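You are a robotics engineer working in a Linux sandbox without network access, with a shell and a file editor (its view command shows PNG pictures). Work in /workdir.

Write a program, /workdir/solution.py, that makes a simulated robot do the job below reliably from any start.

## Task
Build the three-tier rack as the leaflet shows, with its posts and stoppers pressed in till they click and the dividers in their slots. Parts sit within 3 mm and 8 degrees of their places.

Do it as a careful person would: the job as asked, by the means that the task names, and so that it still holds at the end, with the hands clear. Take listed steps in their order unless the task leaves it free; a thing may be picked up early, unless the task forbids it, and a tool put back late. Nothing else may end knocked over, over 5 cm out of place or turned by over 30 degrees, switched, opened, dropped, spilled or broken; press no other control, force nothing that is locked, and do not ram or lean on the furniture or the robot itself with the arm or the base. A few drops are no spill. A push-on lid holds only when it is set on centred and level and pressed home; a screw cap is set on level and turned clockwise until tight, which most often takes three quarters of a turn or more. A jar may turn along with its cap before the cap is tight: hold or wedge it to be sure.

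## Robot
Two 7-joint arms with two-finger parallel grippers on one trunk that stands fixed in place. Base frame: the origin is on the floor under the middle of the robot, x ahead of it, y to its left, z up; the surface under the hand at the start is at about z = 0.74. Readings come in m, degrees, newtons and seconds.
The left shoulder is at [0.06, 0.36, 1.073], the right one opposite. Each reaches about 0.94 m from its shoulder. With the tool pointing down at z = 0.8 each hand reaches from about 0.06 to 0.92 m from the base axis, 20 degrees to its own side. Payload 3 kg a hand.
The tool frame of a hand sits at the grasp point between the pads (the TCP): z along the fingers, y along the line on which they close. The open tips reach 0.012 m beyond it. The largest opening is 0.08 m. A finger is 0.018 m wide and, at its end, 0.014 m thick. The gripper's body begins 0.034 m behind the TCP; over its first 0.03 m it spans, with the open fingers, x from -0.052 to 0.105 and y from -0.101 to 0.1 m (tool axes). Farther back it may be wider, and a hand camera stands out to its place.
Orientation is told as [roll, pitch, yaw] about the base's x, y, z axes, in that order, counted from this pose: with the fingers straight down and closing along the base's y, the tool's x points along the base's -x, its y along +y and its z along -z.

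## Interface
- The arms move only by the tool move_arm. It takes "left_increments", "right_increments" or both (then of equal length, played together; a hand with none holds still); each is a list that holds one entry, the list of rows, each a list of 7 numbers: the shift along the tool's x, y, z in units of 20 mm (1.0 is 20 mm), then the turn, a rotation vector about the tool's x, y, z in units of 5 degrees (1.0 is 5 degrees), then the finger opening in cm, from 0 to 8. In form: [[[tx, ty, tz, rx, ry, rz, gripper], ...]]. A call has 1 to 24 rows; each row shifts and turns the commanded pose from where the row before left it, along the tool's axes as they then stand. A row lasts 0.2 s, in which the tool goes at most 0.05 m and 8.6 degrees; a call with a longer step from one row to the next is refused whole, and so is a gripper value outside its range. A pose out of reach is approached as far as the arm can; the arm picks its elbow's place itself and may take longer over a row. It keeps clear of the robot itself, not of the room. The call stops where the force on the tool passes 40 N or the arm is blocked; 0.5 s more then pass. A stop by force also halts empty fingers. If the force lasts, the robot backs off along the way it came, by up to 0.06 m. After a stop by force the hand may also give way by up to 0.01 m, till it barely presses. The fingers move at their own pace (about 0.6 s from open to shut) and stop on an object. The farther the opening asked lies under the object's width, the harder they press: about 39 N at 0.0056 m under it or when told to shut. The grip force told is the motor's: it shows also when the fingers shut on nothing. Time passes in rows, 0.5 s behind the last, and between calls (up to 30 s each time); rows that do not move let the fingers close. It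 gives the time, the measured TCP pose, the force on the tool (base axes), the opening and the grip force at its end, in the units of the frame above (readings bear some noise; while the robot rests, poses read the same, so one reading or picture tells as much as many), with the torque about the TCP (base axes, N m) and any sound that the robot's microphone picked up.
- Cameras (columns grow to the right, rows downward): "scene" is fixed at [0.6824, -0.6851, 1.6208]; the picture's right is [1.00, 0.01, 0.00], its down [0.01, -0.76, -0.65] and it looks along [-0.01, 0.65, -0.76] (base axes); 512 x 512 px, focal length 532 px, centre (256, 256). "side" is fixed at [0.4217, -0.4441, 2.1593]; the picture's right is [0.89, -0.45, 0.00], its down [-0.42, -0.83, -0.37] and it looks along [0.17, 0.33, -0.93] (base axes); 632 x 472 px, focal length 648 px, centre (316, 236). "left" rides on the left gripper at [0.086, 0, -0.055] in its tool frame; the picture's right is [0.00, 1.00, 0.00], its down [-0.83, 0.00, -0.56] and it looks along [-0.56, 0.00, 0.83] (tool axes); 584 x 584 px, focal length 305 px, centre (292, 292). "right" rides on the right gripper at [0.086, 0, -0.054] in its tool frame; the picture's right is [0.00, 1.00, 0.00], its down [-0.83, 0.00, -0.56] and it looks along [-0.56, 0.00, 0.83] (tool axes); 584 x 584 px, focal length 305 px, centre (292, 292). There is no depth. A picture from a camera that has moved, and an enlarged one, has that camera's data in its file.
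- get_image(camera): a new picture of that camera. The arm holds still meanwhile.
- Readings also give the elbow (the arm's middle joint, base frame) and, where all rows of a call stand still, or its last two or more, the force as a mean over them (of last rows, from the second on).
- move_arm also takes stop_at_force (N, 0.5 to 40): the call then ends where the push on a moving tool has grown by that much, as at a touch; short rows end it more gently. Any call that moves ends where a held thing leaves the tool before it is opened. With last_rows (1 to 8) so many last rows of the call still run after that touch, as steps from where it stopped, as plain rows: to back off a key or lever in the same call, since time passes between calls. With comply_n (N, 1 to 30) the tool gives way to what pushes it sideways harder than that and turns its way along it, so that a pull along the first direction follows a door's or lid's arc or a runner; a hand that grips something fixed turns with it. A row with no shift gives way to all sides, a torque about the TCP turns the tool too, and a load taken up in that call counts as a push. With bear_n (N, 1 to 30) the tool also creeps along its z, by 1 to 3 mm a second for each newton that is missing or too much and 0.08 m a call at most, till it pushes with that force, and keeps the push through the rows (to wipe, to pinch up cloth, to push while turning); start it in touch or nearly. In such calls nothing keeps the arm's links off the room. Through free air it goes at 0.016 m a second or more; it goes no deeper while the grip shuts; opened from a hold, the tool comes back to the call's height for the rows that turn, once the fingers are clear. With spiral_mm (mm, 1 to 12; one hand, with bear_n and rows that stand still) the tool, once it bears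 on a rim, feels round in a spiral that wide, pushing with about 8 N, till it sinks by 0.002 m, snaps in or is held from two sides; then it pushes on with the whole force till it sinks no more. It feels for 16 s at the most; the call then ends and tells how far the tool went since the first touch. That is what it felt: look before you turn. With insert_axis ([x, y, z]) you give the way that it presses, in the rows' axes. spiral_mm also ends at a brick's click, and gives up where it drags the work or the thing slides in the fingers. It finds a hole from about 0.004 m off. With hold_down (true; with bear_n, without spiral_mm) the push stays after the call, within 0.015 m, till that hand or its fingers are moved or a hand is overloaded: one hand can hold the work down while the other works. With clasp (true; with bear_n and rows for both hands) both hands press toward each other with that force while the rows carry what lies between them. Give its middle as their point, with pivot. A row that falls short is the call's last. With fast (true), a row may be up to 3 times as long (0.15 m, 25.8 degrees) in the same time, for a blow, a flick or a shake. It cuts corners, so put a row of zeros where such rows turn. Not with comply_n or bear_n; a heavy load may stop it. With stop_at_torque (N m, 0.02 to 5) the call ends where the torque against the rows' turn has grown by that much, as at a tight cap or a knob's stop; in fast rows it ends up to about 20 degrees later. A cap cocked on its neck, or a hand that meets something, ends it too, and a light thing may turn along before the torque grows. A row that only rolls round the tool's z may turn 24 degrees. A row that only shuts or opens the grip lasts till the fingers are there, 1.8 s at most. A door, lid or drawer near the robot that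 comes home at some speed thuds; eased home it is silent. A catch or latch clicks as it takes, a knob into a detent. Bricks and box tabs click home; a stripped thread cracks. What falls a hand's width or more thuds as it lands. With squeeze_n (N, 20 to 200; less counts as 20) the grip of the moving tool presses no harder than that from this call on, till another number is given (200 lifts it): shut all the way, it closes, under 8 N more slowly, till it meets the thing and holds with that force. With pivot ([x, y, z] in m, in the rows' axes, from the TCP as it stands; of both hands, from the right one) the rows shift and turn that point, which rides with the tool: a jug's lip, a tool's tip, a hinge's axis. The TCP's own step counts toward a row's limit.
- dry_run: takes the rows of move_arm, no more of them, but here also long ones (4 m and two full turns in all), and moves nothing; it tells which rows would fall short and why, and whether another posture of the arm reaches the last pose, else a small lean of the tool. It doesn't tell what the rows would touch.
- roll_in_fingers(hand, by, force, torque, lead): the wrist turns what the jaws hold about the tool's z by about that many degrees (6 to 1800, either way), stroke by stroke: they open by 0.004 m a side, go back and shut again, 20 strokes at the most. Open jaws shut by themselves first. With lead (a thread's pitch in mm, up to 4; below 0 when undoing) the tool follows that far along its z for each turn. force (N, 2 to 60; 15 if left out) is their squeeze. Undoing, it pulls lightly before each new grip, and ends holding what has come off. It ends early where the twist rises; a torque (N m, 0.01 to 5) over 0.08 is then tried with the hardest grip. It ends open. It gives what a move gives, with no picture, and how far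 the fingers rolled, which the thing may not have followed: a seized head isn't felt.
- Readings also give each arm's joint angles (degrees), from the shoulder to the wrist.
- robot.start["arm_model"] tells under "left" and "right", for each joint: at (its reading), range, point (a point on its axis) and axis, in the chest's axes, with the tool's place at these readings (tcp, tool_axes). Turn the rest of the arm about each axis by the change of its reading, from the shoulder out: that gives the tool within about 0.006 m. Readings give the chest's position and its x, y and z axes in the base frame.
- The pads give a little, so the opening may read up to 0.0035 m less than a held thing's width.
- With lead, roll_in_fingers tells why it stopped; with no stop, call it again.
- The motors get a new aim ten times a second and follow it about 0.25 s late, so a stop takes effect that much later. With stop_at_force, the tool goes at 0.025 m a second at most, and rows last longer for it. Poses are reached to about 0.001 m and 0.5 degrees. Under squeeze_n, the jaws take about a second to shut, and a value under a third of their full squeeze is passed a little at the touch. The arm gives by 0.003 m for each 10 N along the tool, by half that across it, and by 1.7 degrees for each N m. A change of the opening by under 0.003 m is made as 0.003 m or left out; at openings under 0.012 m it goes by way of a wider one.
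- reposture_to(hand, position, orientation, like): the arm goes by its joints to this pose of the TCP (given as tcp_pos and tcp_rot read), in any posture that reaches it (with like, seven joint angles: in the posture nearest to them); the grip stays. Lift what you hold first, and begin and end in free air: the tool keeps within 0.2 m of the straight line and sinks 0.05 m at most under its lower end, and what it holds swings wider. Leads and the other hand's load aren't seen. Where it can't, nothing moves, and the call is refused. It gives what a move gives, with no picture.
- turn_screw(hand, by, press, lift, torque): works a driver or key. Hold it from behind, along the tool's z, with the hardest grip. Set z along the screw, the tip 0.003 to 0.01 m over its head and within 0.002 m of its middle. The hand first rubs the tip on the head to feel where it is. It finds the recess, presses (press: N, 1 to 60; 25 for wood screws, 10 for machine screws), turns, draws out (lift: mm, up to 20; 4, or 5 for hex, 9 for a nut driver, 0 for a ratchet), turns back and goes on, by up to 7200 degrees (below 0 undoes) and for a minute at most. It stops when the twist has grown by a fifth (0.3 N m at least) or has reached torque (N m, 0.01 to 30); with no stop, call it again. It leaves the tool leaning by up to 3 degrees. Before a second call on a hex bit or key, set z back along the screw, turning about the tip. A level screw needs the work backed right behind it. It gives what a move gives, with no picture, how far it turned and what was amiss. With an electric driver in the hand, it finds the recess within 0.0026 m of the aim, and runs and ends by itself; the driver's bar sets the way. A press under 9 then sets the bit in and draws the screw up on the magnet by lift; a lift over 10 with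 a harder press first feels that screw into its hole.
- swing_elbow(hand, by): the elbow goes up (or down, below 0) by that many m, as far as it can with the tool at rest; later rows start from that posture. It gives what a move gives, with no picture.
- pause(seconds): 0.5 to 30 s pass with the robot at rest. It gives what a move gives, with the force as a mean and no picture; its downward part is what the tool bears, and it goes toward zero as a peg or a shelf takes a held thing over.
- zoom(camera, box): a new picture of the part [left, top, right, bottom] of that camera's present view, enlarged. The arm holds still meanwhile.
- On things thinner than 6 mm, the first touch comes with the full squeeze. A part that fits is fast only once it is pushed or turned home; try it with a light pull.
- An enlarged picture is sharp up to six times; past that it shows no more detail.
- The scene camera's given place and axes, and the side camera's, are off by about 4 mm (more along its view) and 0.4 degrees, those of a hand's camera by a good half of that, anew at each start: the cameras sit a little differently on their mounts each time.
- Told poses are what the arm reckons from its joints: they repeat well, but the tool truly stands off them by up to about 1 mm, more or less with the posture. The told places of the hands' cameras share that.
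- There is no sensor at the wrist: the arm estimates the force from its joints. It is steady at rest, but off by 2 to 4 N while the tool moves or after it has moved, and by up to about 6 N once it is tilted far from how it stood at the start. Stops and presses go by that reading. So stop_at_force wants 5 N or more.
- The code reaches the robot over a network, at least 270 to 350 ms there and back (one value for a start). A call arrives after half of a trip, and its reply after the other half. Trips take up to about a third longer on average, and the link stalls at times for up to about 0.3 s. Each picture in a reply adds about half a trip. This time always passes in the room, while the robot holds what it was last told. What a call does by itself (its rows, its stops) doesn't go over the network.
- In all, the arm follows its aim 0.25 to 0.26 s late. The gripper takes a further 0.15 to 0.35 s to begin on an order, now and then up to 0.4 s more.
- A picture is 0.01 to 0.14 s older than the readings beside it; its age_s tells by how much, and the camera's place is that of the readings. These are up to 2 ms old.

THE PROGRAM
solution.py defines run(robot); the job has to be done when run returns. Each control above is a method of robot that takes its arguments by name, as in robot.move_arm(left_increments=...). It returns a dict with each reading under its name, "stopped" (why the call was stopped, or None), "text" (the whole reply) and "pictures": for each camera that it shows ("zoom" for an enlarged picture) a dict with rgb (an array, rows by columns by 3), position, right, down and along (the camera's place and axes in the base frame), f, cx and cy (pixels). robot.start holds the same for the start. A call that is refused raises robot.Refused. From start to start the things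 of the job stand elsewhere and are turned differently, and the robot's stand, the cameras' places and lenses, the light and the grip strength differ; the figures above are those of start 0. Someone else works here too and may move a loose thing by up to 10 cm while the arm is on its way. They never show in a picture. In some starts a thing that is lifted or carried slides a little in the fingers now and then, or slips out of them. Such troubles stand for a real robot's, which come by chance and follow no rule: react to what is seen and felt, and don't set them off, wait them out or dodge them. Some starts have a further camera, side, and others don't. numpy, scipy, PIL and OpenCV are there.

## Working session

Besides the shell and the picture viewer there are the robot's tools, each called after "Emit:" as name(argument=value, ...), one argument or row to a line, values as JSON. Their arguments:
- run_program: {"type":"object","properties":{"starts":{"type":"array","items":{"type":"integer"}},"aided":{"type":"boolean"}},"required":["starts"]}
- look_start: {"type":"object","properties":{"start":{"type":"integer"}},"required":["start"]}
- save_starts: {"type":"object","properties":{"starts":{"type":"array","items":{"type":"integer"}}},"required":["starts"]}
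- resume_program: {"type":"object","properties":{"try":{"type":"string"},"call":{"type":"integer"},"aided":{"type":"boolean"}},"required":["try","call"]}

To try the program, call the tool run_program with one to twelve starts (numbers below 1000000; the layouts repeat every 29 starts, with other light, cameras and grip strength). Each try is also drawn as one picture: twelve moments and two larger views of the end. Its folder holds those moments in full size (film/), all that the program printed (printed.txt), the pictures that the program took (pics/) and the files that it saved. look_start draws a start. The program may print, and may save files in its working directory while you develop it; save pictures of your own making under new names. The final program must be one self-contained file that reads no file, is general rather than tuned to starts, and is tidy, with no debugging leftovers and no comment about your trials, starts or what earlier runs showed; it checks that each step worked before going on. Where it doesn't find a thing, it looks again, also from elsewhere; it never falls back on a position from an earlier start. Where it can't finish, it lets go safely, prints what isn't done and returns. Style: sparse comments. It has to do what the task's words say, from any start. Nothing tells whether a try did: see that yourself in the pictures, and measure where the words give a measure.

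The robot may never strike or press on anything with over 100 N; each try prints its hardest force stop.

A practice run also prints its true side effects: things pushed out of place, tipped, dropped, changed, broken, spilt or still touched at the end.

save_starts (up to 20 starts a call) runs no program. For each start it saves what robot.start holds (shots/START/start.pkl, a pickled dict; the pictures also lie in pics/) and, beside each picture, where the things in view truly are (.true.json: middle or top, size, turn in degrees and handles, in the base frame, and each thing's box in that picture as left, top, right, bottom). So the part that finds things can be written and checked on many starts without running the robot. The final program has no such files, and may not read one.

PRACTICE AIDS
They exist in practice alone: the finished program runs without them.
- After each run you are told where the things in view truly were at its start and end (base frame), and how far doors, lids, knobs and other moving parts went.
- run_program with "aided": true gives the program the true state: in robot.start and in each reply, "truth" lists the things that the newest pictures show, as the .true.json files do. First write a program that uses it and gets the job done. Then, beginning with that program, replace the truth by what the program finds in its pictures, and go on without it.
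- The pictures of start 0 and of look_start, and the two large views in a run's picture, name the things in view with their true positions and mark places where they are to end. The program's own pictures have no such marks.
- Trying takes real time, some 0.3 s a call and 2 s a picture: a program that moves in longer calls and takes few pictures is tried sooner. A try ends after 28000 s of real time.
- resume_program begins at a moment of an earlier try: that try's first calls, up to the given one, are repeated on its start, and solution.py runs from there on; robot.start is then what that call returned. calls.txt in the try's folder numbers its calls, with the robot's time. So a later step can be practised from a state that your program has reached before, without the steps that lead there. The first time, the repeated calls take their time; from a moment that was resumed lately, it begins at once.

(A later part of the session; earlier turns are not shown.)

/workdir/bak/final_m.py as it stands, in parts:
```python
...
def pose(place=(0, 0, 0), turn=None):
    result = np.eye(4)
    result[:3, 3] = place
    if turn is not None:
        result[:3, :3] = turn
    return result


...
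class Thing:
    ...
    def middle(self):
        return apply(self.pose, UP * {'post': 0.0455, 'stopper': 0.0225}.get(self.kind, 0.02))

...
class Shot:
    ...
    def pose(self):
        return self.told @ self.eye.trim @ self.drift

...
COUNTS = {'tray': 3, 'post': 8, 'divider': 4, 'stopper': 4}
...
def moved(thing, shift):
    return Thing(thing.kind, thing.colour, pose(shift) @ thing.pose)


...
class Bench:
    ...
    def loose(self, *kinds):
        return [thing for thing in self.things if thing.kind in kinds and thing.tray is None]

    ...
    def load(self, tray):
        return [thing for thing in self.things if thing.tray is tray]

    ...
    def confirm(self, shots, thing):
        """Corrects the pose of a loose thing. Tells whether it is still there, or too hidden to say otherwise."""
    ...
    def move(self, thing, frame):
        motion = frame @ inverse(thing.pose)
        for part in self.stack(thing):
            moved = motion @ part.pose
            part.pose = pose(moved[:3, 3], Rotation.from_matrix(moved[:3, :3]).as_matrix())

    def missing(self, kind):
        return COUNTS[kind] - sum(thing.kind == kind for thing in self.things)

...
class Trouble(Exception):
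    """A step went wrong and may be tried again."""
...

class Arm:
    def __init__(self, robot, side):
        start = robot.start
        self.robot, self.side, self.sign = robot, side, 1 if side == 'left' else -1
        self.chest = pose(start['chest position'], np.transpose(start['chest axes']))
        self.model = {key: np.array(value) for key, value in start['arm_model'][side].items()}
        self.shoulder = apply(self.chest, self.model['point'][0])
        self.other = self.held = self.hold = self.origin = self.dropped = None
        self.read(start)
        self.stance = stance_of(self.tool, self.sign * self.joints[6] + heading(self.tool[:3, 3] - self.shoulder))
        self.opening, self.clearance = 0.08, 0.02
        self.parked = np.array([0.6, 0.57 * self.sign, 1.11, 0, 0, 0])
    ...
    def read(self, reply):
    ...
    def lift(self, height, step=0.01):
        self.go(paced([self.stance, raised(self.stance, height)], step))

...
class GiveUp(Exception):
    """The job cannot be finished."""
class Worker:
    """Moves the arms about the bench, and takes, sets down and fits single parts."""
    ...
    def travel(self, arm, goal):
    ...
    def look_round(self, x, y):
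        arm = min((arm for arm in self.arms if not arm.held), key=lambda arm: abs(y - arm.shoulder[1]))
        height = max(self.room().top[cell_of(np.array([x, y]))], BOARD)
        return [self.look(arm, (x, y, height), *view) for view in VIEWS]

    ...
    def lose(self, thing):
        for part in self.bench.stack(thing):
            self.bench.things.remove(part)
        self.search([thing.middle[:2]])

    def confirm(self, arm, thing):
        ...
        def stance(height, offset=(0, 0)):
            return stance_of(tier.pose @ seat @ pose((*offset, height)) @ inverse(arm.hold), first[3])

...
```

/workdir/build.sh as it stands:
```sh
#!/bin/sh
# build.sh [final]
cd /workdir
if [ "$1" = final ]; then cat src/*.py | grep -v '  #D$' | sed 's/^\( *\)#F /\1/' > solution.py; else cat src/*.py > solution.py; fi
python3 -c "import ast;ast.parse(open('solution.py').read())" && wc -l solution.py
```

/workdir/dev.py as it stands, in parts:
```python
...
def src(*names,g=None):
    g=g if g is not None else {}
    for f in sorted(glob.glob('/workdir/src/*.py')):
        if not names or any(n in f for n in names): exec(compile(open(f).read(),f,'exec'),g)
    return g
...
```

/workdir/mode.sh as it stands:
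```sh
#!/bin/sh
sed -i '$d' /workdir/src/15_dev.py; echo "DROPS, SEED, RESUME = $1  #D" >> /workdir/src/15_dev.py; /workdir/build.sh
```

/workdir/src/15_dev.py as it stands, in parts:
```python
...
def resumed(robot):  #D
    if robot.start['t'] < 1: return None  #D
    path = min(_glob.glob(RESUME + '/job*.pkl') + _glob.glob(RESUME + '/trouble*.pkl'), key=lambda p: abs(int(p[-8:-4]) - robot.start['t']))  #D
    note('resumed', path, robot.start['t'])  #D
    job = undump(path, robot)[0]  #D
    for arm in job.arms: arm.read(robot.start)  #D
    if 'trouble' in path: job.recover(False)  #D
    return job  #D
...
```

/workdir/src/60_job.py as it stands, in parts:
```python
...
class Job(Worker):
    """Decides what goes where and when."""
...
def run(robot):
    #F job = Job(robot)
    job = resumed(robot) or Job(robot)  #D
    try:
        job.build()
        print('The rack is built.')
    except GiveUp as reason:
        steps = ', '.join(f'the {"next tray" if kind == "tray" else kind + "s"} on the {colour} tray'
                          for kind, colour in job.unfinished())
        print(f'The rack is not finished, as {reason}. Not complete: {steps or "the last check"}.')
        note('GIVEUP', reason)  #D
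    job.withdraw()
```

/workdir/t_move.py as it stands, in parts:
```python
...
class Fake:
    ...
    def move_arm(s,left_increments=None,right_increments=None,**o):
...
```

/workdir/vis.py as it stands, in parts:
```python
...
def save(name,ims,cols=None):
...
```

```bash
cd /workdir; tail -62 runs/061_start325/calls.txt | tr '\n' ';'; echo; ls runs/061_start325/pics | grep png | tail -8; ls runs/061_start325/film; sed -n 986,1030p solution.py; sed -n 1071,1121p solution.py; sed -n 1287,1310p solution.py; sed -n 1554,1587p solution.py; sed -n 1869,1896p solution.py; python3 - <<'E'
import glob
from PIL import Image
ps=sorted(glob.glob('runs/061_start325/pics/*.png'))[-3:]; fs=sorted(glob.glob('runs/061_start325/film/*.png'))[-4:]
W=Image.new('RGB',(1920,1100))
for k,p in enumerate(ps): W.paste(Image.open(p).convert('RGB'),(640*k,0))
for k,p in enumerate(fs[-3:]): W.paste(Image.open(p).convert('RGB'),(640*k,590))
W.save('/tmp/a.png'); print(ps,fs)
E
```

```text
65 149.8 s move_arm;66 150.8 s move_arm;67 152.3 s move_arm;68 165.7 s move_arm;69 167.0 s move_arm;70 168.7 s reposture_to;71 169.2 s get_image;72 171.4 s move_arm;73 173.0 s move_arm;74 174.2 s move_arm;75 176.4 s move_arm;76 177.9 s move_arm;77 179.5 s move_arm;78 185.3 s move_arm;79 187.2 s move_arm;80 188.7 s move_arm;81 190.0 s move_arm;82 195.8 s move_arm;83 197.9 s move_arm;84 198.9 s move_arm;85 201.8 s move_arm;86 203.3 s move_arm;87 205.1 s move_arm;88 206.3 s move_arm;89 208.2 s move_arm;90 208.6 s get_image;91 218.0 s move_arm;92 218.4 s get_image;93 220.1 s move_arm;94 221.6 s move_arm;95 222.9 s move_arm;96 224.0 s move_arm;97 226.3 s move_arm;98 227.8 s move_arm;99 229.4 s move_arm;100 235.1 s move_arm;101 236.9 s move_arm;102 238.0 s move_arm;103 239.1 s move_arm;104 240.3 s move_arm;105 241.4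 s move_arm;106 244.0 s move_arm;107 245.4 s move_arm;108 246.9 s move_arm;109 248.4 s move_arm;110 249.8 s move_arm;111 251.3 s move_arm;112 252.7 s move_arm;113 254.2 s move_arm;114 255.6 s move_arm;115 257.1 s move_arm;116 258.5 s move_arm;117 260.0 s move_arm;118 261.4 s move_arm;119 262.9 s move_arm;120 264.3 s move_arm;121 265.6 s move_arm;122 266.7 s move_arm;123 268.0 s move_arm;124 269.9 s move_arm;125 275.0 s move_arm;126 276.8 s reposture_to;
028_right.png
048_right.png
055_left.png
073_left.png
077_left.png
089_left.png
111_left.png
114_left.png
00_0s.png
01_20s.png
02_33s.png
03_72s.png
04_84s.png
05_114s.png
06_128s.png
07_166s.png
08_187s.png
09_220s.png
10_248s.png
11_277s.png
    def line(self, goal, step=0.02, **options):
        return self.follow(paced([self.stance, goal], step), **options)

    def go(self, path):
        stopped = self.follow(path)
        if stopped:
            raise Trouble(f'the {self.side} arm was stopped: {stopped}')

    def go_on(self, path):
        """Joins a path whose beginning the hand should have reached."""
        if self.miss(path[0]) > 0.02:
            raise Shortfall(self)
        self.go(np.vstack([paced([self.stance, path[1]], 0.048, 8), path[2:]]))

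    def miss(self, goal):
        error = stance_of(self.tool, goal[3]) - goal
        return np.linalg.norm(error[:3]) + 0.06 * DEG * np.linalg.norm(error[3:])

    def settle(self, goal):
        for _ in range(3):
            self.go(paced([self.stance, goal], 0.012))
            if self.miss(goal) < 1.7 * MM:
                return
        if self.miss(goal) > 4 * MM:
            raise Shortfall(self)

    def lower(self, depth, force, step):
        return self.line(raised(self.stance, -depth), step, stop_at_force=force)

    def lift(self, height, step=0.01):
        self.go(paced([self.stance, raised(self.stance, height)], step))

    def press(self):
        """Pushes down harder and harder till something clicks."""
        deepest = self.stance[2] - PEG - 0.004
        for force in (16, 24, 30, 35):
            if not self.clicked and self.stance[2] > deepest:
                self.lower(0.004 + force * 0.6 * MM, force, 0.0012)

    def ease(self):
        """Takes the push off what the hand has set down."""
        for _ in range(3):
            if self.force[2] > 6:
                self.line(raised(self.stance, (self.force[2] - 3) * 0.35 * MM))

    def reposture(self, stance, like):
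        orientation = Rotation.from_matrix(frames(stance)[0, :3, :3] @ DOWN).as_euler('xyz', degrees=True)
        try:
            reply = self.robot.reposture_to(hand=self.side, position=stance[:3].tolist(),
                                            orientation=orientation.tolist(), like=list(map(float, like)))
        except self.robot.Refused:
            return False
        self.read(reply)
        self.stance = stance if self.miss(stance) < 5 * MM else self.unwound(stance_of(self.tool, 0.0))
        self.check_grip()
        return True

    def raise_elbow(self, slack):
        """Brings the elbow back on top, where the plans expect it. The tool may stray by the slack meanwhile."""
        if abs(self.joints[2]) < 14:
            return
        kept, joints, postures = self.linkage(self.joints)[0], self.joints, []
        free, (low, high) = np.arange(7) != 2, self.model['range'].T

        def stray(angles):
            return np.linalg.norm(self.offset(angles, kept)[0])

        for twist in np.linspace(joints[2], 0, int(abs(joints[2]) / 3) + 1)[1:]:
            joints = self.solved(np.where(free, joints, twist), kept, free)
            if stray(joints) < 2 * MM and (joints > low + 6).all() and (joints < high - 6).all():
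                postures.append(joints)
        while postures and abs(self.joints[2] - postures[-1][2]) > 8:
            near = [k for k, like in enumerate(postures) if stray((self.joints + like) / 2) < slack]
            if not near or not self.reposture(self.stance, postures[near[-1]]):
                return
            postures = postures[near[-1] + 1:]

    def glide(self, path):
        """Follows a path through free air, with a halt wherever the elbow would drift too far."""
        first, joints = 0, self.joints
        for k, tool in enumerate(inverse(self.chest) @ frames(path)):
            joints = self.solved(joints, tool)
            if abs(joints[2]) > 45 and first + 2 < k < len(path) - 2:
                self.go_on(path[first:k + 1])
                self.raise_elbow(0.012)
                first, joints = k, self.joints
        self.go_on(path[first:])

    def untangle(self):
        """Goes by the joints to the parking place if the arm has wound itself into another posture."""
        if abs(self.joints[2]) > 70 or abs(self.joints[4]) > 130 or self.joints[5] < -10:
            self.follow(paced([self.stance, raised(self.stance, max(1.2 - self.stance[2], 0.01))], 0.02))
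            for height in (0.1, 0.2, 0.3):
                if self.reposture(raised(self.parked, height), (-20, 5, 0, 100, 0, 75, -20)):
                    return

    def route(self, arm, start, goal, cloud, level=False):
        """The corners of a path that goes up, across within reach, and down."""
        path = paced([start, goal], 0.01, 3)
        if len(path) <= 3:
            return [path]
        along = np.linspace(0, 1, len(path))
        if not level:
            path[:, 5] *= 1 - ramp(abs(goal[3] - start[3]), 40, 120) * np.minimum(1.3 * np.sin(np.pi * along), 1)
        low, free = path[:, 2].copy(), ramp(np.minimum(along, 1 - along) * len(path), 0, 4)
        gaps = np.abs(along[:, None] - along) * len(path)
        for _ in range(4):
            stretch, roll, bend, *_ = arm.posture(path)
            # A straight wrist could flip over, so the hand points more nearly down there.
            straight = np.maximum(ramp(bend, 16, 8), ramp(roll, 100, 130)) * (not level)
            path[:, 5] *= 1 - 0.5 * np.max(straight - 0.12 * gaps, axis=1) * free
            excess = np.max(np.maximum(stretch - 0.695, 0) - 0.004 * gaps, axis=1) * free
            path[:, :2] -= 1.1 * excess[:, None] * unit(path[:, :2] - arm.shoulder[:2])
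            need = path[:, 2] + np.maximum(self.sunk(self.wide, carried(path, cloud)) + LIFT,
                                           self.sunk(self.broad, arm.forearm(path)) + 0.08)
            need = np.maximum(np.max(need - 0.012 * np.maximum(gaps - 2, 0), axis=1), low)
            path[:, 2] = np.minimum(np.maximum.accumulate(need), np.maximum.accumulate(need[::-1])[::-1])
        return [np.array([start, path[0]]), path, np.array([path[-1], goal])]


    def room(self, without=None):
        gone = [part for thing in (without, self.left.held, self.right.held) if thing
                for part in self.bench.stack(thing)]
        return Room(self.bench, [thing for thing in self.bench.things if thing not in gone])

    @staticmethod
    def way(arm, goal, room):
        """The stances up and across to above the goal, and those down to it."""
        level = arm.held is not None and arm.held.kind == 'tray'
        legs = room.route(arm, arm.stance, goal, hand_cloud(arm.opening, arm.held, arm.hold), level)
        parts = [legs[:-1], legs[-1:]] if len(legs) > 1 and legs[-1][0, 2] > goal[2] + 0.04 else [legs]
        return [sweep(part, 0.03 if arm.held else 0.045) for part in parts]

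    @staticmethod
    def fly(arm, way):
        arm.glide(way[0])
        arm.raise_elbow(0.1 if arm.miss(arm.parked) < 0.02 and not arm.held else 0.008)
        for path in way[1:]:
            arm.go_on(path)

    def park(self, arm):
        arm.untangle()
        if arm.miss(arm.parked) > 0.02:
            self.fly(arm, self.way(arm, arm.parked, self.room()))

    def travel(self, arm, goal):
        arm.untangle()
        way = self.way(arm, goal, self.room())
        if arm.gap(np.vstack(way)) < 0.02:
            self.park(arm.other)
        self.fly(arm, way)
        if arm.miss(goal) > 0.01:
            raise Shortfall(arm)

    def drag(self, arm, thing, press, shift):
        """Slides a part along under the shut fingers."""
        arm.opening = 0.0
        self.travel(arm, raised(press, 0.03))
        arm.settle(raised(press, 0.012))
        arm.line(raised(press, -0.012), 0.002, stop_at_force=7)
        start = raised(arm.stance, -2.5 * MM)
        arm.follow(np.vstack([arm.stance, paced([start, start + np.pad(shift, (0, 3))], 0.005)]), stop_at_force=20)
        self.bench.move(thing, pose((arm.stance - start)[:3] * (1, 1, 0)) @ thing.pose)
        arm.lift(0.04)
        self.lose(thing)

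    def slide(self, arm, grip, opening, *shifts):
        """Slides the rack over the board."""
        base = self.bench.tray(TRAYS[0])
        arm.opening = opening
        self.travel(arm, backed(grip, 0.06))
        arm.settle(backed(grip, 0.04))
        if not arm.line(grip, 0.005, stop_at_force=10) or arm.miss(grip) < 4 * MM:
            arm.grip(0.0)
            start = arm.stance
            if arm.width > WIDTH['tray'][0]:
                arm.follow(paced(start + np.pad(shifts, ((1, 0), (0, 3))), 0.004), stop_at_force=15)
            arm.release(opening)
            self.bench.move(base, pose((arm.stance - start)[:3] * (1, 1, 0)) @ base.pose)
        arm.line(backed(arm.stance, 0.06), 0.01)
        self.find_rack()

['runs/061_start325/pics/089_left.png', 'runs/061_start325/pics/111_left.png', 'runs/061_start325/pics/114_left.png'] ['runs/061_start325/film/08_187s.png', 'runs/061_start325/film/09_220s.png', 'runs/061_start325/film/10_248s.png', 'runs/061_start325/film/11_277s.png']
```

View /workdir/runs/061_start325/film.png

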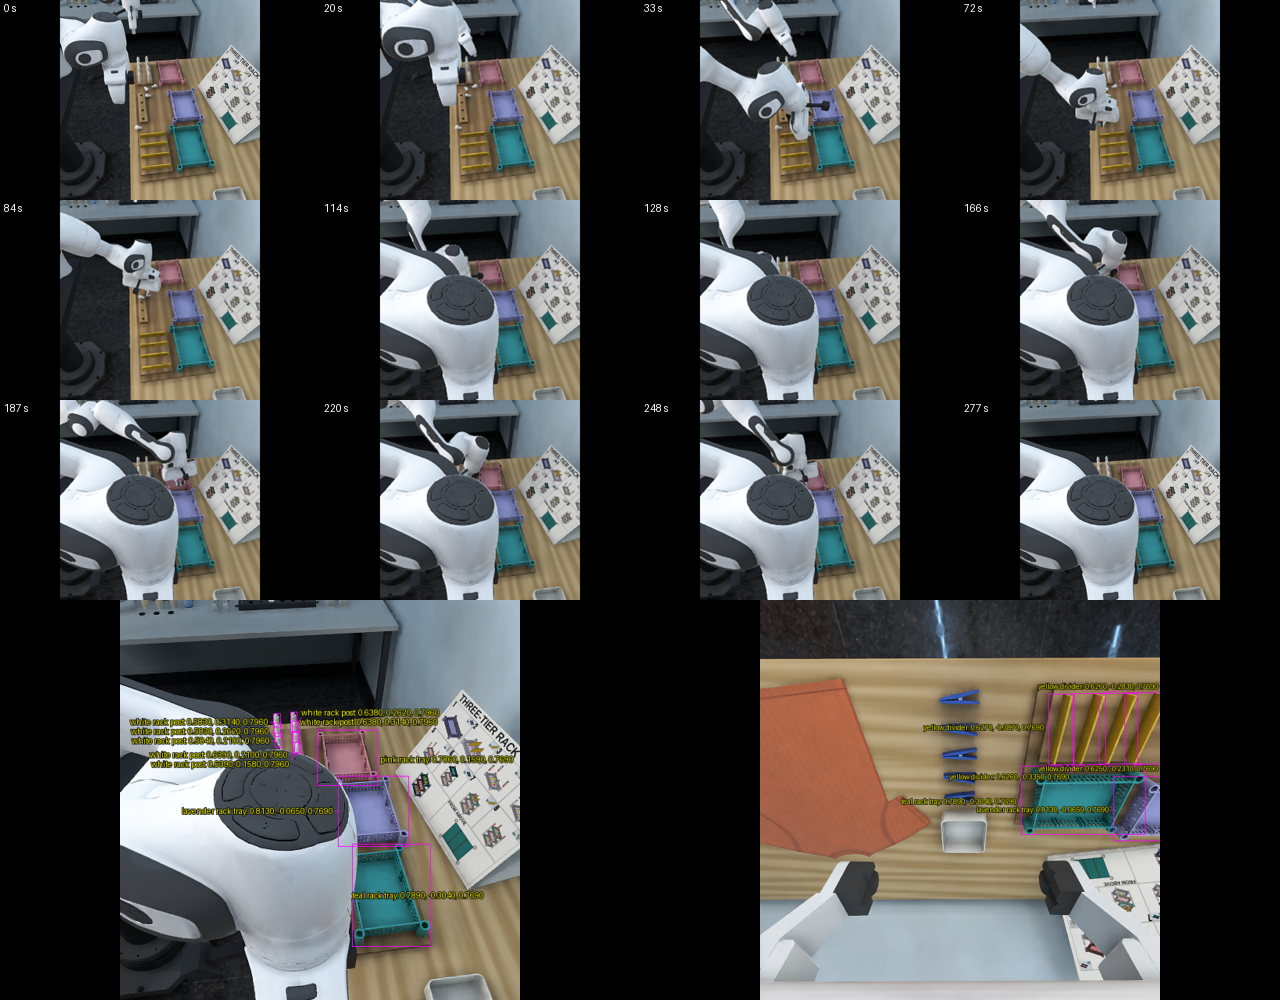

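View /tmp/a.png

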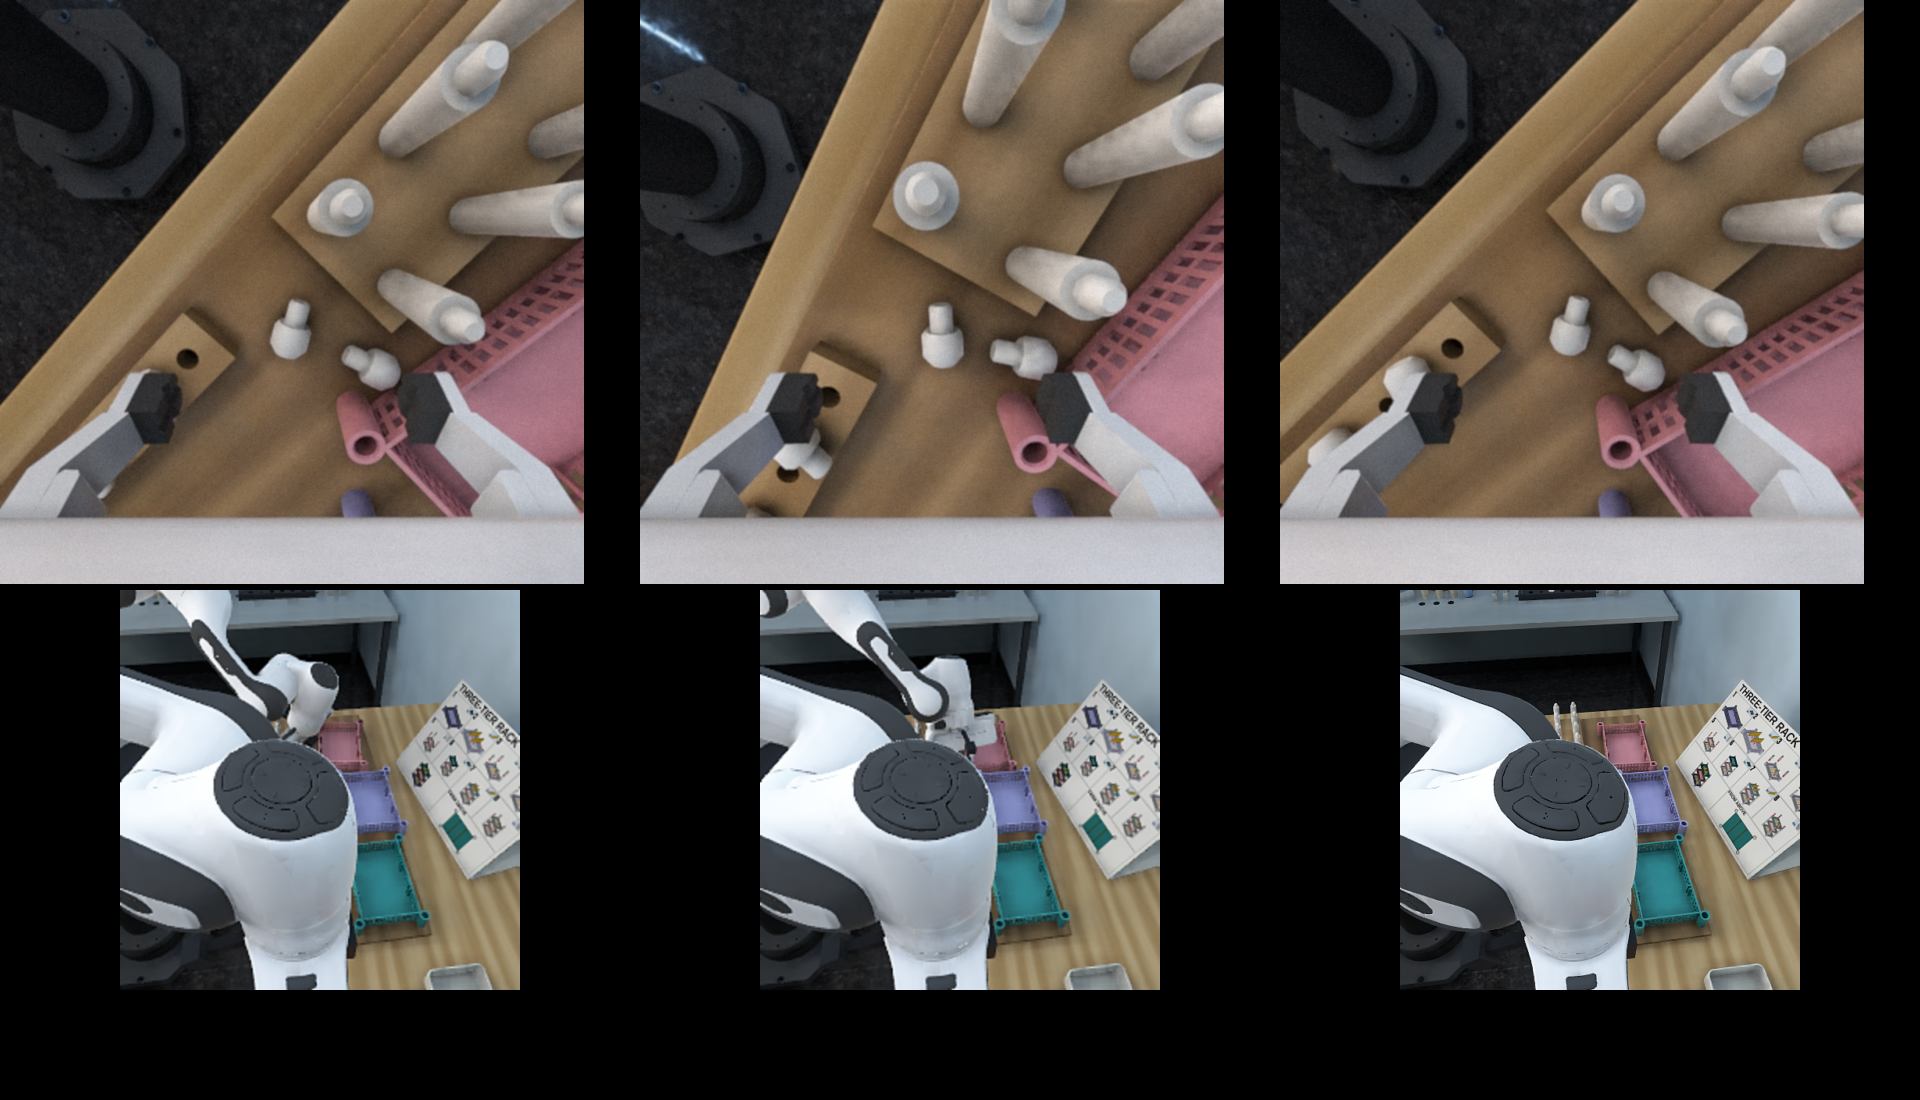

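```bash
cd /workdir && cat > solution.py <<'E'
def show(tag, r):
    print(tag, r['t'], r['left_tcp_pos'], r['left_tcp_rot'], 'F', r['left_force'], 'T', r['left_wrist_torque'], 'w', r['left_grip_width'], r['left_joint angles'], (r.get('stopped') or '')[:90])
def run(robot):
    show('start', robot.start)
    for c in ('left', 'scene'):
        robot.get_image(camera=c)
    w = robot.start['left_grip_width'] * 100
    for k in range(6):
        show('up', robot.move_arm(left_increments=[[[0, 0, -0.15, 0, 0, 0, w]]]))
    robot.get_image(camera='left')
E
```

```text
(no output)
```

Emit:
resume_program(
  try="061_start325",
  call=107,
)

```text
start 325: the program ran to its end; ended at 255 s after 9 calls; force stops 3, the hardest at 49 N; side effects: none; picture: runs/062_start325/film.png
truly, at the start (base frame, m): lavender rack tray middle [0.813, -0.065, 0.769], turned 89.0 degrees; pink rack tray middle [0.777, 0.226, 0.769], turned -89.0 degrees; teal rack tray middle [0.789, -0.304, 0.769], turned -89.0 degrees; yellow divider middle [0.625, -0.231, 0.769], turned -89.0 degrees; yellow divider middle [0.626, -0.283, 0.769], turned -89.0 degrees; yellow divider middle [0.626, -0.335, 0.769], turned -89.0 degrees; yellow divider middle [0.627, -0.387, 0.769], turned -89.0 degrees; white rack post middle [0.583, 0.314, 0.796], turned -179.0 degrees; white rack post middle [0.583, 0.262, 0.796], turned -179.0 degrees; white rack post middle [0.584, 0.21, 0.796], turned -179.0 degrees; white rack post middle [0.584, 0.158, 0.796], turned -179.0 degrees; white rack post middle [0.638, 0.314, 0.796], turned -179.0 degrees; white rack post middle [0.638, 0.262, 0.796], turned -179.0 degrees; white rack post middle [0.639, 0.21, 0.796], turned -179.0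 degrees; white rack post middle [0.639, 0.158, 0.796], turned -179.0 degrees; white corner stopper middle [0.625, 0.041, 0.76], turned 76.0 degrees
truly, at the end (base frame, m): lavender rack tray middle [0.813, -0.065, 0.769], turned 89.0 degrees; pink rack tray middle [0.785, 0.161, 0.769], turned -92.0 degrees; teal rack tray middle [0.789, -0.304, 0.769], turned -89.0 degrees; yellow divider middle [0.625, -0.231, 0.769], turned -89.0 degrees; yellow divider middle [0.626, -0.283, 0.769], turned -89.0 degrees; yellow divider middle [0.626, -0.335, 0.769], turned -89.0 degrees; yellow divider middle [0.627, -0.387, 0.769], turned -89.0 degrees; white rack post middle [0.583, 0.314, 0.796], turned -179.0 degrees; white rack post middle [0.584, 0.262, 0.796], turned -179.0 degrees; white rack post middle [0.584, 0.21, 0.796], turned -179.0 degrees; white rack post middle [0.585, 0.158, 0.796], turned -179.0 degrees; white rack post middle [0.638, 0.314, 0.796], turned -179.0 degrees; white rack post middle [0.639, 0.262, 0.796], turned -179.0 degrees; white rack post middle [0.639, 0.21, 0.796], turned -179.0 degrees; white rack post middle [0.64, 0.158, 0.796], turned -179.0 degrees; white corner stopper middle [0.59, -0.048, 0.776], turned 87.0 degrees
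start 245.4 [0.7082, 0.0771, 0.8036] [-0.8, 21.1, 99.7] F [1.6, 0.0, 3.5] T [0.05, 0.13, -0.08] w 0.0207 [25.0, 45.0, -3.5, 95.5, 38.1, 33.1, 91.5] stopped in row 2 (left hand): the force on the tool passed its limit at 47 N (the readings
up 248.6 [0.7078, 0.0783, 0.8051] [-0.7, 21.1, 99.7] F [1.2, -0.1, 0.7] T [0.09, 0.04, -0.04] w 0.0207 [24.9, 44.7, -3.5, 95.7, 38.1, 33.2, 91.4] 
up 249.7 [0.708, 0.0792, 0.808] [-0.7, 21.1, 99.7] F [-0.1, -0.5, -0.7] T [0.09, -0.1, -0.08] w 0.0207 [24.9, 44.4, -3.6, 95.9, 38.0, 33.4, 91.5] 
up 251.0 [0.7073, 0.0803, 0.8114] [-0.7, 21.1, 99.7] F [0.4, -0.2, 0.2] T [0.25, -0.09, -0.07] w 0.0207 [24.9, 43.8, -3.7, 96.3, 37.9, 33.6, 91.5] 
up 252.2 [0.7074, 0.0813, 0.8134] [-0.7, 21.1, 99.7] F [0.5, 0.2, -0.5] T [0.17, -0.1, -0.05] w 0.0207 [24.9, 43.6, -3.8, 96.4, 37.9, 33.7, 91.5] 
up 253.3 [0.7076, 0.0825, 0.8165] [-0.7, 21.1, 99.7] F [0.2, -0.3, -0.9] T [0.14, -0.12, -0.03] w 0.0207 [24.9, 43.2, -3.9, 96.6, 37.8, 33.9, 91.6] 
up 254.3 [0.7066, 0.0836, 0.8197] [-0.7, 21.1, 99.7] F [0.4, -0.6, -0.5] T [0.21, 0.01, 0.03] w 0.0207 [24.9, 42.7, -3.9, 97.1, 37.7, 34.1, 91.6]
```

```bash
cd /workdir && cp bak/final_m.py solution.py; python3 - <<'E'
import glob
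from PIL import Image
ps=sorted(glob.glob('runs/062_start325/pics/*.png'))[-3:]; print(ps)
W=Image.new('RGB',(1920,700))
for k,p in enumerate(ps):
    im=Image.open(p).convert('RGB'); W.paste(im.resize((640,int(640*im.height/im.width))),(640*k,0))
W.save('/tmp/a.png')
E
```

```text
['runs/062_start325/pics/133_left.png', 'runs/062_start325/pics/134_scene.png', 'runs/062_start325/pics/141_left.png']
```

View /tmp/a.png

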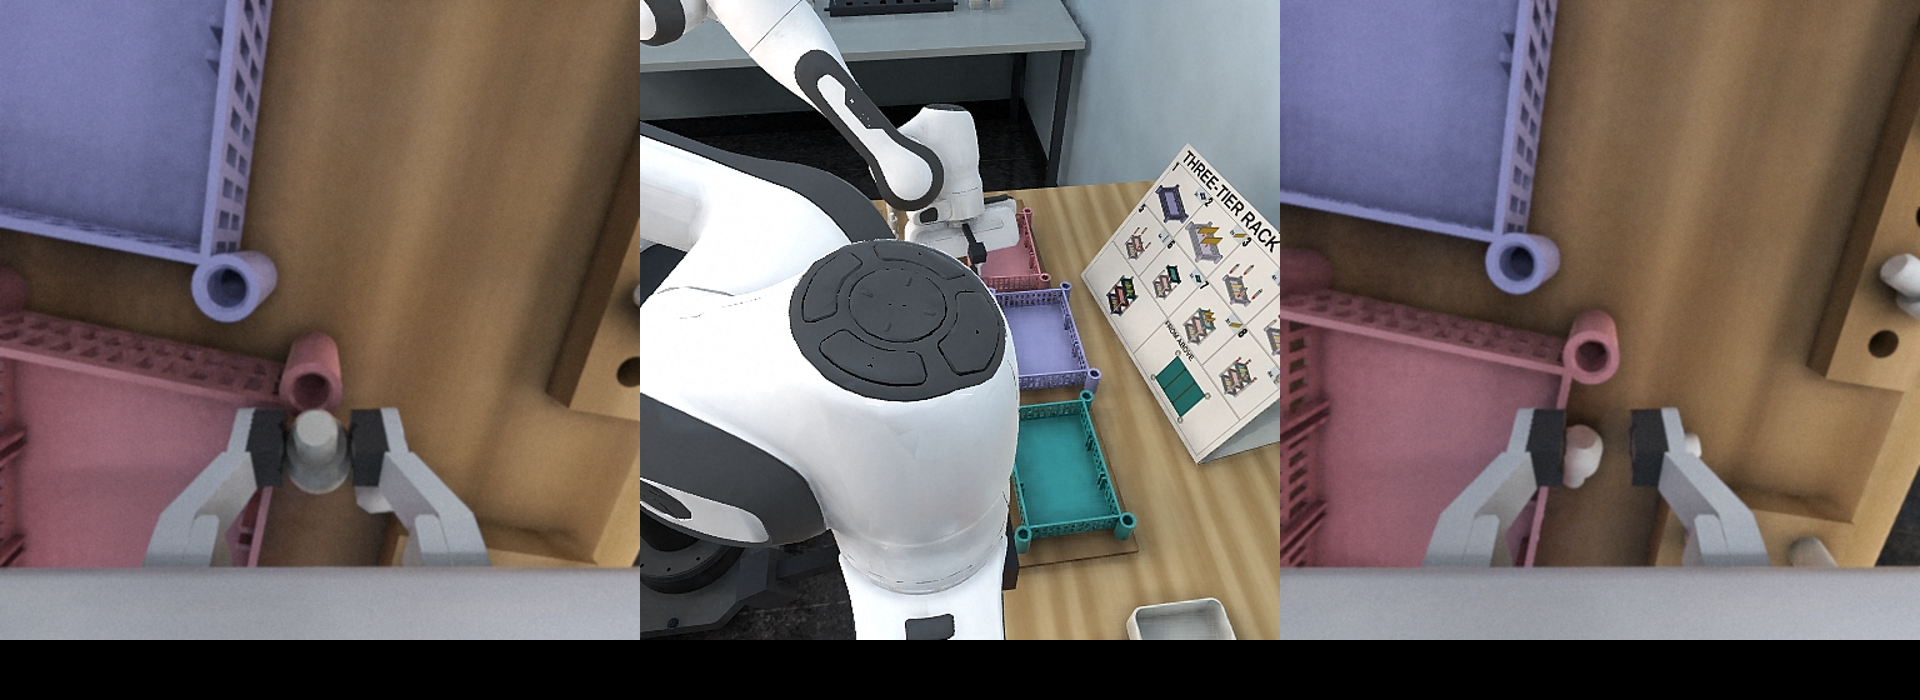

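```bash
cd /workdir && sed -n 884,891p solution.py; sed -n 1588,1609p solution.py; sed -n 1639,1685p solution.py; grep -n -A32 "def recover" src/*.py | cut -d- -f3- | cut -c1-150
```

```text
class Trouble(Exception):
    """A step went wrong and may be tried again."""


class Shortfall(Trouble):
    def __init__(self, arm):
        super().__init__(f'the {arm.side} arm falls short')

    def look(self, arm, point, turn, pitch, distance=0.27):
        room, cloud = self.room(), hand_cloud(0.08)
        stance = arm.aimed(point, -arm.sign * turn, pitch, distance, 22)
        stance[2] = max(stance[2], 0.94)
        for _ in range(100):
            stretch, roll, bend = (value[0] for value in arm.posture(stance)[:3])
            if not 0.38 < stretch < 0.685:
                stance[:2] += 0.005 * np.sign(0.5 - stretch) * unit(stance[:2] - arm.shoulder[:2])
            elif bend < 14 or roll > 100:
                stance[5] *= 0.9
            elif (room.sunk(room.wide, apply(frames(stance)[0], cloud)) > -LIFT
                  or room.sunk(room.broad, arm.forearm(stance)[0]) > -0.08):
                stance[2] += 0.01
        arm.opening = 0.08
        self.travel(arm, stance)
        return arm.shot()

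    def look_round(self, x, y):
        arm = min((arm for arm in self.arms if not arm.held), key=lambda arm: abs(y - arm.shoulder[1]))
        height = max(self.room().top[cell_of(np.array([x, y]))], BOARD)
        return [self.look(arm, (x, y, height), *view) for view in VIEWS]

    def search(self, spots):
        """Looks round these spots, and then over the whole table, till every part is found."""
        bench, shots, visited = self.bench, [], []
        spots = list(spots) + [apply(bench.kit.pose, (x, y, 0))[:2] for x in (0.06, 0.24) for y in (0.25, -0.25)]
        most = len(spots) + 4
        while spots and len(visited) < most and any(bench.missing(kind) for kind in COUNTS):
            spot = spots.pop(0)
            if all(np.linalg.norm(np.subtract(spot, other)) > 0.06 for other in visited):
                visited.append(spot)
                shots += self.look_round(*spot)
                bench.find_missing(shots, spot)
                spots = bench.doubts[:len(visited) % 2] + spots

    def hunt(self, kind):
        """Looks farther afield if a part of this kind is still missing."""
        for xs, ys in (((-0.02, 0.26), (0, 0.45, -0.45)), ((0.04, 0.17), (0.16, -0.16, 0.36, -0.36))):
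            if self.bench.missing(kind):
                self.search([apply(self.bench.kit.pose, (x, y, 0))[:2] for y in ys for x in xs])
        if self.bench.missing(kind):
            raise GiveUp(f'a {kind} is not to be found')

    def review(self):
        """Checks from above that the loose things are where they were, and looks for those that are not."""
        bench = self.bench
        shots = [self.look(self.left if y > 0 else self.right, apply(bench.kit.pose, (0.1, y, 0)), *view, 0.33)
                 for y in (0.25, -0.25, -0.01) for view in VIEWS[:2]]
        studied = {thing: thing.pose for thing in bench.loose(*RADIUS) if thing.failed}
        gone = [thing for thing in bench.loose(*COUNTS) if not bench.confirm(shots, thing)]
        # What was measured from close by stands, unless the part has moved since.
        for thing, frame in studied.items():
            if np.linalg.norm((thing.pose - frame)[:3, 3]) < 9 * MM:
                thing.pose = frame
        for thing in gone:
            if bench.load(thing):
                self.find_rack()
            else:
                bench.things.remove(thing)
        self.search([thing.middle[:2] for thing in gone])

    def find_rack(self):
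        self.bench.find_rack(self.look_round(*self.bench.top_tier().middle[:2]))

    def lose(self, thing):
        for part in self.bench.stack(thing):
            self.bench.things.remove(part)
        self.search([thing.middle[:2]])

src/60_job.py:875:    def recover(self, afresh):
        """Lifts the hands clear and finds what was dropped. Afresh, it also empties them and checks the table."""
        for arm in self.arms:
            if not arm.held and arm.opening < 0.01:
                arm.release(min(max(arm.clearance, arm.width + 0.012), 0.08))
            room = self.room()
            depth = room.sunk(room.wide, apply(arm.tool, hand_cloud(arm.opening, arm.held, arm.hold))) + LIFT
            if depth > 0:
                arm.follow(paced([arm.stance, raised(arm.stance, min(depth, 0.04))], 0.01))
        for arm in self.arms:
            thing, arm.dropped = arm.dropped, None
            if thing:
                self.lose(thing)
            if arm.held and afresh:
                self.put_back(arm)
        if afresh and self.bench.kit:
            self.review()

    def persist(self, step, *arguments):
        for attempt in range(9):
            try:
                if attempt:
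                    self.recover(attempt % 3 == 0)
                return step(*arguments)
            except (Trouble, ValueError) as trouble:
                reason = trouble
                print(f'Trying again, as {trouble}.')
                note('TROUBLE', trouble, '' if isinstance(trouble, Trouble) else __import__('traceback').format_exc())  #D
                dump(f'trouble{self.left.time:04.0f}', self)  #D
        raise GiveUp(reason)

    def unfinished(self):
        return [(kind, colour) for kind, colour in STEPS
```

```bash
cd /workdir && grep -n "dropped" src/*.py | head -3; python3 - <<'E'
import glob,re
def anysub(a,b):
    fs=[f for f in glob.glob('/workdir/src/*.py') if a in open(f).read()]
    assert len(fs)==1,(a,fs); s=open(fs[0]).read(); assert s.count(a)==1,a; open(fs[0],'w').write(s.replace(a,b))
anysub("class Arm:\n","class Arm:\n    bumped = False\n\n")
anysub("""        if stopped:
            raise Trouble(f'the {self.side} arm was stopped""","""        if stopped:
            self.bumped = True
            raise Trouble(f'the {self.side} arm was stopped""")
anysub("""    def find_rack(self):
        self.bench""",'''    def back_off(self, arm):
        """Lifts a hand off what it has met, and looks whether a tray near it has been moved."""
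        bench, spot, arm.bumped = self.bench, arm.stance[:2], False
        arm.lift(0.05)
        shots = self.look_round(*spot)
        for tray in bench.loose('tray'):
            near = np.linalg.norm(tray.middle[:2] - spot) < 0.25
            if near and tray not in (arm.held, arm.other.held) and not bench.confirm(shots, tray):
                if bench.load(tray):
                    self.find_rack()
                else:
                    self.lose(tray)

    def find_rack(self):
        self.bench''')
anysub("""        for arm in self.arms:
            thing, arm.dropped = arm.dropped, None
""","""        for arm in self.arms:
            if arm.bumped and self.bench.kit:
                self.back_off(arm)
            thing, arm.dropped = arm.dropped, None
""")
E
./build.sh final; cp solution.py bak/final_n.py; diff bak/final_m.py solution.py; sed -n 610,612p solution.py; sed -n 675,687p solution.py
./mode.sh "{}, 0, ''"; cat >> solution.py <<'E'

_lay, _n = Worker.lay, [0]
def lay(self, arm, goals):
    _n[0] += 1
    if _n[0] == 1:
        pink = self.bench.tray('pink'); corner = pink.middle + (-0.065, -0.09, 0)
        goal = arm.stance.copy(); goal[:3] = corner[0], corner[1], 0.83
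        self.travel(arm, goal)
        self.bench.move(pink, pose((-0.009, 0.067, 0)) @ pink.pose)
        arm.bumped = True
        raise Trouble('TEST bump')
    _lay(self, arm, goals)
    print('pink believed', self.bench.tray('pink').middle, 'missing', [self.bench.missing(k) for k in COUNTS])
    raise GiveUp('TEST over')
Worker.lay = lay
E
```

```text
src/40_arm.py:61:        self.other = self.held = self.hold = self.origin = self.dropped = None
src/40_arm.py:107:            self.dropped, self.held = self.held, None
src/40_arm.py:108:            raise Trouble(f'the {self.dropped} slipped out')
2460 solution.py
929a930,931
>     bumped = False
> 
991a994
>             self.bumped = True
1677a1681,1693
>     def back_off(self, arm):
>         """Lifts a hand off what it has met, and looks whether a tray near it has been moved."""
>         bench, spot, arm.bumped = self.bench, arm.stance[:2], False
>         arm.lift(0.05)
>         shots = self.look_round(*spot)
>         for tray in bench.loose('tray'):
>             near = np.linalg.norm(tray.middle[:2] - spot) < 0.25
>             if near and tray not in (arm.held, arm.other.held) and not bench.confirm(shots, tray):
>                 if bench.load(tray):
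>                     self.find_rack()
>                 else:
>                     self.lose(tray)
> 
2374a2391,2392
>             if arm.bumped and self.bench.kit:
>                 self.back_off(arm)
    def loose(self, *kinds):
        return [thing for thing in self.things if thing.kind in kinds and thing.tray is None]

    def confirm(self, shots, thing):
        """Corrects the pose of a loose thing. Tells whether it is still there, or too hidden to say otherwise."""
        guesses, freedom = [Thing(thing.kind, thing.colour, thing.pose)], {}
        if thing.kind in RADIUS and not thing.upright:
            bearings = heading(-thing.pose[:3, 2]) + np.arange(0, 360, 60 if thing.kind == 'stopper' else 180)
            guesses += [lying(thing.kind, thing.middle, bearing, tipped) for bearing in bearings
                        for tipped in ((90, 73) if thing.kind == 'stopper' else (90,))]
            freedom = dict(rise=1, tilt=0.2)
        found, score = self.best_of(shots, guesses, thing, **freedom)
        if score > 0.45:
            self.move(thing, found.pose)
        return score > 0.45 or sum(len(shot.outline(thing, self.scene)[0]) for shot in shots) < 30

2580 solution.py
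```

Emit:
resume_program(
  try="061_start325",
  call=0,
)

```text
refused: call: 1 to 126 in that try
```

```bash
cd /workdir && cp solution.py /tmp/inject.py; cp bak/final_m.py solution.py; sed -n '/TEST bump/,$p' runs/063_start325/log.txt | cut -c1-170 | head -60
```

```text
sed: can't read runs/063_start325/log.txt: No such file or directory
```

```bash
cd /workdir && sed "s/job = resumed(robot) or Job(robot)/job = Job(robot)/" /tmp/inject.py > solution.py
```

```text
(no output)
```

Emit:
resume_program(
  try="061_start325",
  call=2,
)

```text
start 325: the program crashed; ended at 2 s after 0 calls; force stops 0; side effects: none; picture: runs/063_start325/film.png
truly, at the start (base frame, m): lavender rack tray middle [0.813, -0.065, 0.769], turned 89.0 degrees; pink rack tray middle [0.777, 0.226, 0.769], turned -89.0 degrees; teal rack tray middle [0.789, -0.304, 0.769], turned -89.0 degrees; yellow divider middle [0.625, -0.231, 0.769], turned -89.0 degrees; yellow divider middle [0.626, -0.283, 0.769], turned -89.0 degrees; yellow divider middle [0.626, -0.335, 0.769], turned -89.0 degrees; yellow divider middle [0.627, -0.387, 0.769], turned -89.0 degrees; white rack post middle [0.583, 0.314, 0.796], turned -179.0 degrees; white rack post middle [0.583, 0.262, 0.796], turned -179.0 degrees; white rack post middle [0.584, 0.21, 0.796], turned -179.0 degrees; white rack post middle [0.584, 0.158, 0.796], turned -179.0 degrees; white rack post middle [0.638, 0.314, 0.796], turned -179.0 degrees; white rack post middle [0.638, 0.262, 0.796], turned -179.0 degrees; white rack post middle [0.639, 0.21, 0.796], turned -179.0 degrees; white rack post middle [0.639, 0.158, 0.796], turned -179.0 degrees; white corner stopper middle [0.625, 0.041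, 0.76], turned 76.0 degrees
truly, at the end (base frame, m): lavender rack tray middle [0.813, -0.065, 0.769], turned 89.0 degrees; pink rack tray middle [0.777, 0.226, 0.769], turned -89.0 degrees; teal rack tray middle [0.789, -0.304, 0.769], turned -89.0 degrees; yellow divider middle [0.625, -0.231, 0.769], turned -89.0 degrees; yellow divider middle [0.626, -0.283, 0.769], turned -89.0 degrees; yellow divider middle [0.626, -0.335, 0.769], turned -89.0 degrees; yellow divider middle [0.627, -0.387, 0.769], turned -89.0 degrees; white rack post middle [0.583, 0.314, 0.796], turned -179.0 degrees; white rack post middle [0.583, 0.262, 0.796], turned -179.0 degrees; white rack post middle [0.584, 0.21, 0.796], turned -179.0 degrees; white rack post middle [0.584, 0.158, 0.796], turned -179.0 degrees; white rack post middle [0.638, 0.314, 0.796], turned -179.0 degrees; white rack post middle [0.638, 0.262, 0.796], turned -179.0 degrees; white rack post middle [0.639, 0.21, 0.796], turned -179.0 degrees; white rack post middle [0.639, 0.158, 0.796], turned -179.0 degrees; white corner stopper middle [0.625, 0.041, 0.76], turned 76.0 degrees
Traceback (most recent call last):
  File "solution.py", line 2571, in run
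    job = Job(robot)  #D
  File "solution.py", line 1632, in __init__
    self.arms = self.left, self.right = Arm(robot, 'left'), Arm(robot, 'right')
                                                            ~~~^^^^^^^^^^^^^^^^
  File "solution.py", line 1015, in __init__
    self.lens = start['pictures'][side]
                ~~~~~~~~~~~~~~~~~^^^^^^
KeyError: 'right'
```

```bash
cd /workdir && cp bak/final_m.py solution.py; d=$(ls -d runs/06*_start325 | tail -1); echo $d; sed -n '/TEST bump/,$p' $d/log.txt | cut -c1-170 | head -60
```

```text
runs/063_start325sed: can't read runs/063_start325/log.txt: No such file or directory
```

```bash
cd /workdir && python3 - <<'E'
s=open('/tmp/inject.py').read()
s=s.replace("    job = resumed(robot) or Job(robot)  #D","""    for c in ('left', 'right', 'scene'):
        robot.start['pictures'].update(robot.get_image(camera=c)['pictures'])
    job = Job(robot)""")
open('solution.py','w').write(s)
E
```

```text
(no output)
```

Emit:
resume_program(
  try="061_start325",
  call=2,
)

```text
start 325: the program ran to its end; ended at 110 s after 46 calls; force stops 0; side effects: none; picture: runs/064_start325/film.png
truly, at the start (base frame, m): lavender rack tray middle [0.813, -0.065, 0.769], turned 89.0 degrees; pink rack tray middle [0.777, 0.226, 0.769], turned -89.0 degrees; teal rack tray middle [0.789, -0.304, 0.769], turned -89.0 degrees; yellow divider middle [0.625, -0.231, 0.769], turned -89.0 degrees; yellow divider middle [0.626, -0.283, 0.769], turned -89.0 degrees; yellow divider middle [0.626, -0.335, 0.769], turned -89.0 degrees; yellow divider middle [0.627, -0.387, 0.769], turned -89.0 degrees; white rack post middle [0.583, 0.314, 0.796], turned -179.0 degrees; white rack post middle [0.583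, 0.262, 0.796], turned -179.0 degrees; white rack post middle [0.584, 0.21, 0.796], turned -179.0 degrees; white rack post middle [0.584, 0.158, 0.796], turned -179.0 degrees; white rack post middle [0.638, 0.314, 0.796], turned -179.0 degrees; white rack post middle [0.638, 0.262, 0.796], turned -179.0 degrees; white rack post middle [0.639, 0.21, 0.796], turned -179.0 degrees; white rack post middle [0.639, 0.158, 0.796], turned -179.0 degrees; white corner stopper middle [0.625, 0.041, 0.76], turned 76.0 degrees
truly, at the end (base frame, m): lavender rack tray middle [0.813, -0.065, 0.769], turned 89.0 degrees; pink rack tray middle [0.777, 0.226, 0.769], turned -89.0 degrees; teal rack tray middle [0.789, -0.304, 0.769], turned -89.0 degrees; yellow divider middle [0.625, -0.231, 0.769], turned -89.0 degrees; yellow divider middle [0.626, -0.283, 0.769], turned -89.0 degrees; yellow divider middle [0.626, -0.335, 0.769], turned -89.0 degrees; yellow divider middle [0.627, -0.387, 0.769], turned -89.0 degrees; white rack post middle [0.583, 0.314, 0.796], turned -179.0 degrees; white rack post middle [0.583, 0.262, 0.796], turned -179.0 degrees; white rack post middle [0.584, 0.21, 0.796], turned -179.0 degrees; white rack post middle [0.584, 0.158, 0.796], turned -179.0 degrees; white rack post middle [0.638, 0.314, 0.796], turned -179.0 degrees; white rack post middle [0.638, 0.262, 0.796], turned -179.0 degrees; white rack post middle [0.639, 0.21, 0.796], turned -179.0 degrees; white rack post middle [0.639, 0.158, 0.796], turned -179.0 degrees; white corner stopper middle [0.625, 0.041, 0.76], turned 76.0 degrees
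Trying again, as the right arm falls short.
pink believed [0.7773 0.2254 0.7688] missing [0, 0, 0, 0]
The rack is not finished, as TEST over. Not complete: the dividers on the lavender tray, the posts on the lavender tray, the next tray on the lavender tray, the posts on the pink tray, the next tray on the pink tray, the dividers on the teal tray, the stoppers on the teal tray.
```

```bash
cd /workdir && cp bak/final_m.py solution.py; d=$(ls -d runs/06*_start325 | tail -1); echo $d; sed -n '/TEST bump/,$p' $d/log.txt | cut -c1-170 | head -60
```

```text
runs/064_start325
```

```bash
cd /workdir && python3 - <<'E'
s=open('/tmp/inject.py').read()
s=s.replace("    job = resumed(robot) or Job(robot)  #D","""    for c in ('left', 'right', 'scene'):
        robot.start['pictures'].update(robot.get_image(camera=c)['pictures'])
    job = Job(robot)""")
s=s[:s.index('_lay, _n =')]+'''
_lay, _n = Worker.lay, [0]
def lay(self, arm, goals):
    _n[0] += 1
    if _n[0] == 1:
        t = self.bench.tray('teal')
        self.bench.move(t, pose((-0.045, 0.045, 0)) @ t.pose)
        print('dist', np.linalg.norm(t.middle[:2] - arm.stance[:2]))
        arm.bumped = True
        raise Trouble('TEST bump')
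    _lay(self, arm, goals)
    print([(str(t), t.middle) for t in self.bench.loose('tray')], 'missing', [self.bench.missing(k) for k in COUNTS])
    raise GiveUp('TEST over')
Worker.lay = lay
'''
open('solution.py','w').write(s)
E
```

```text
(no output)
```

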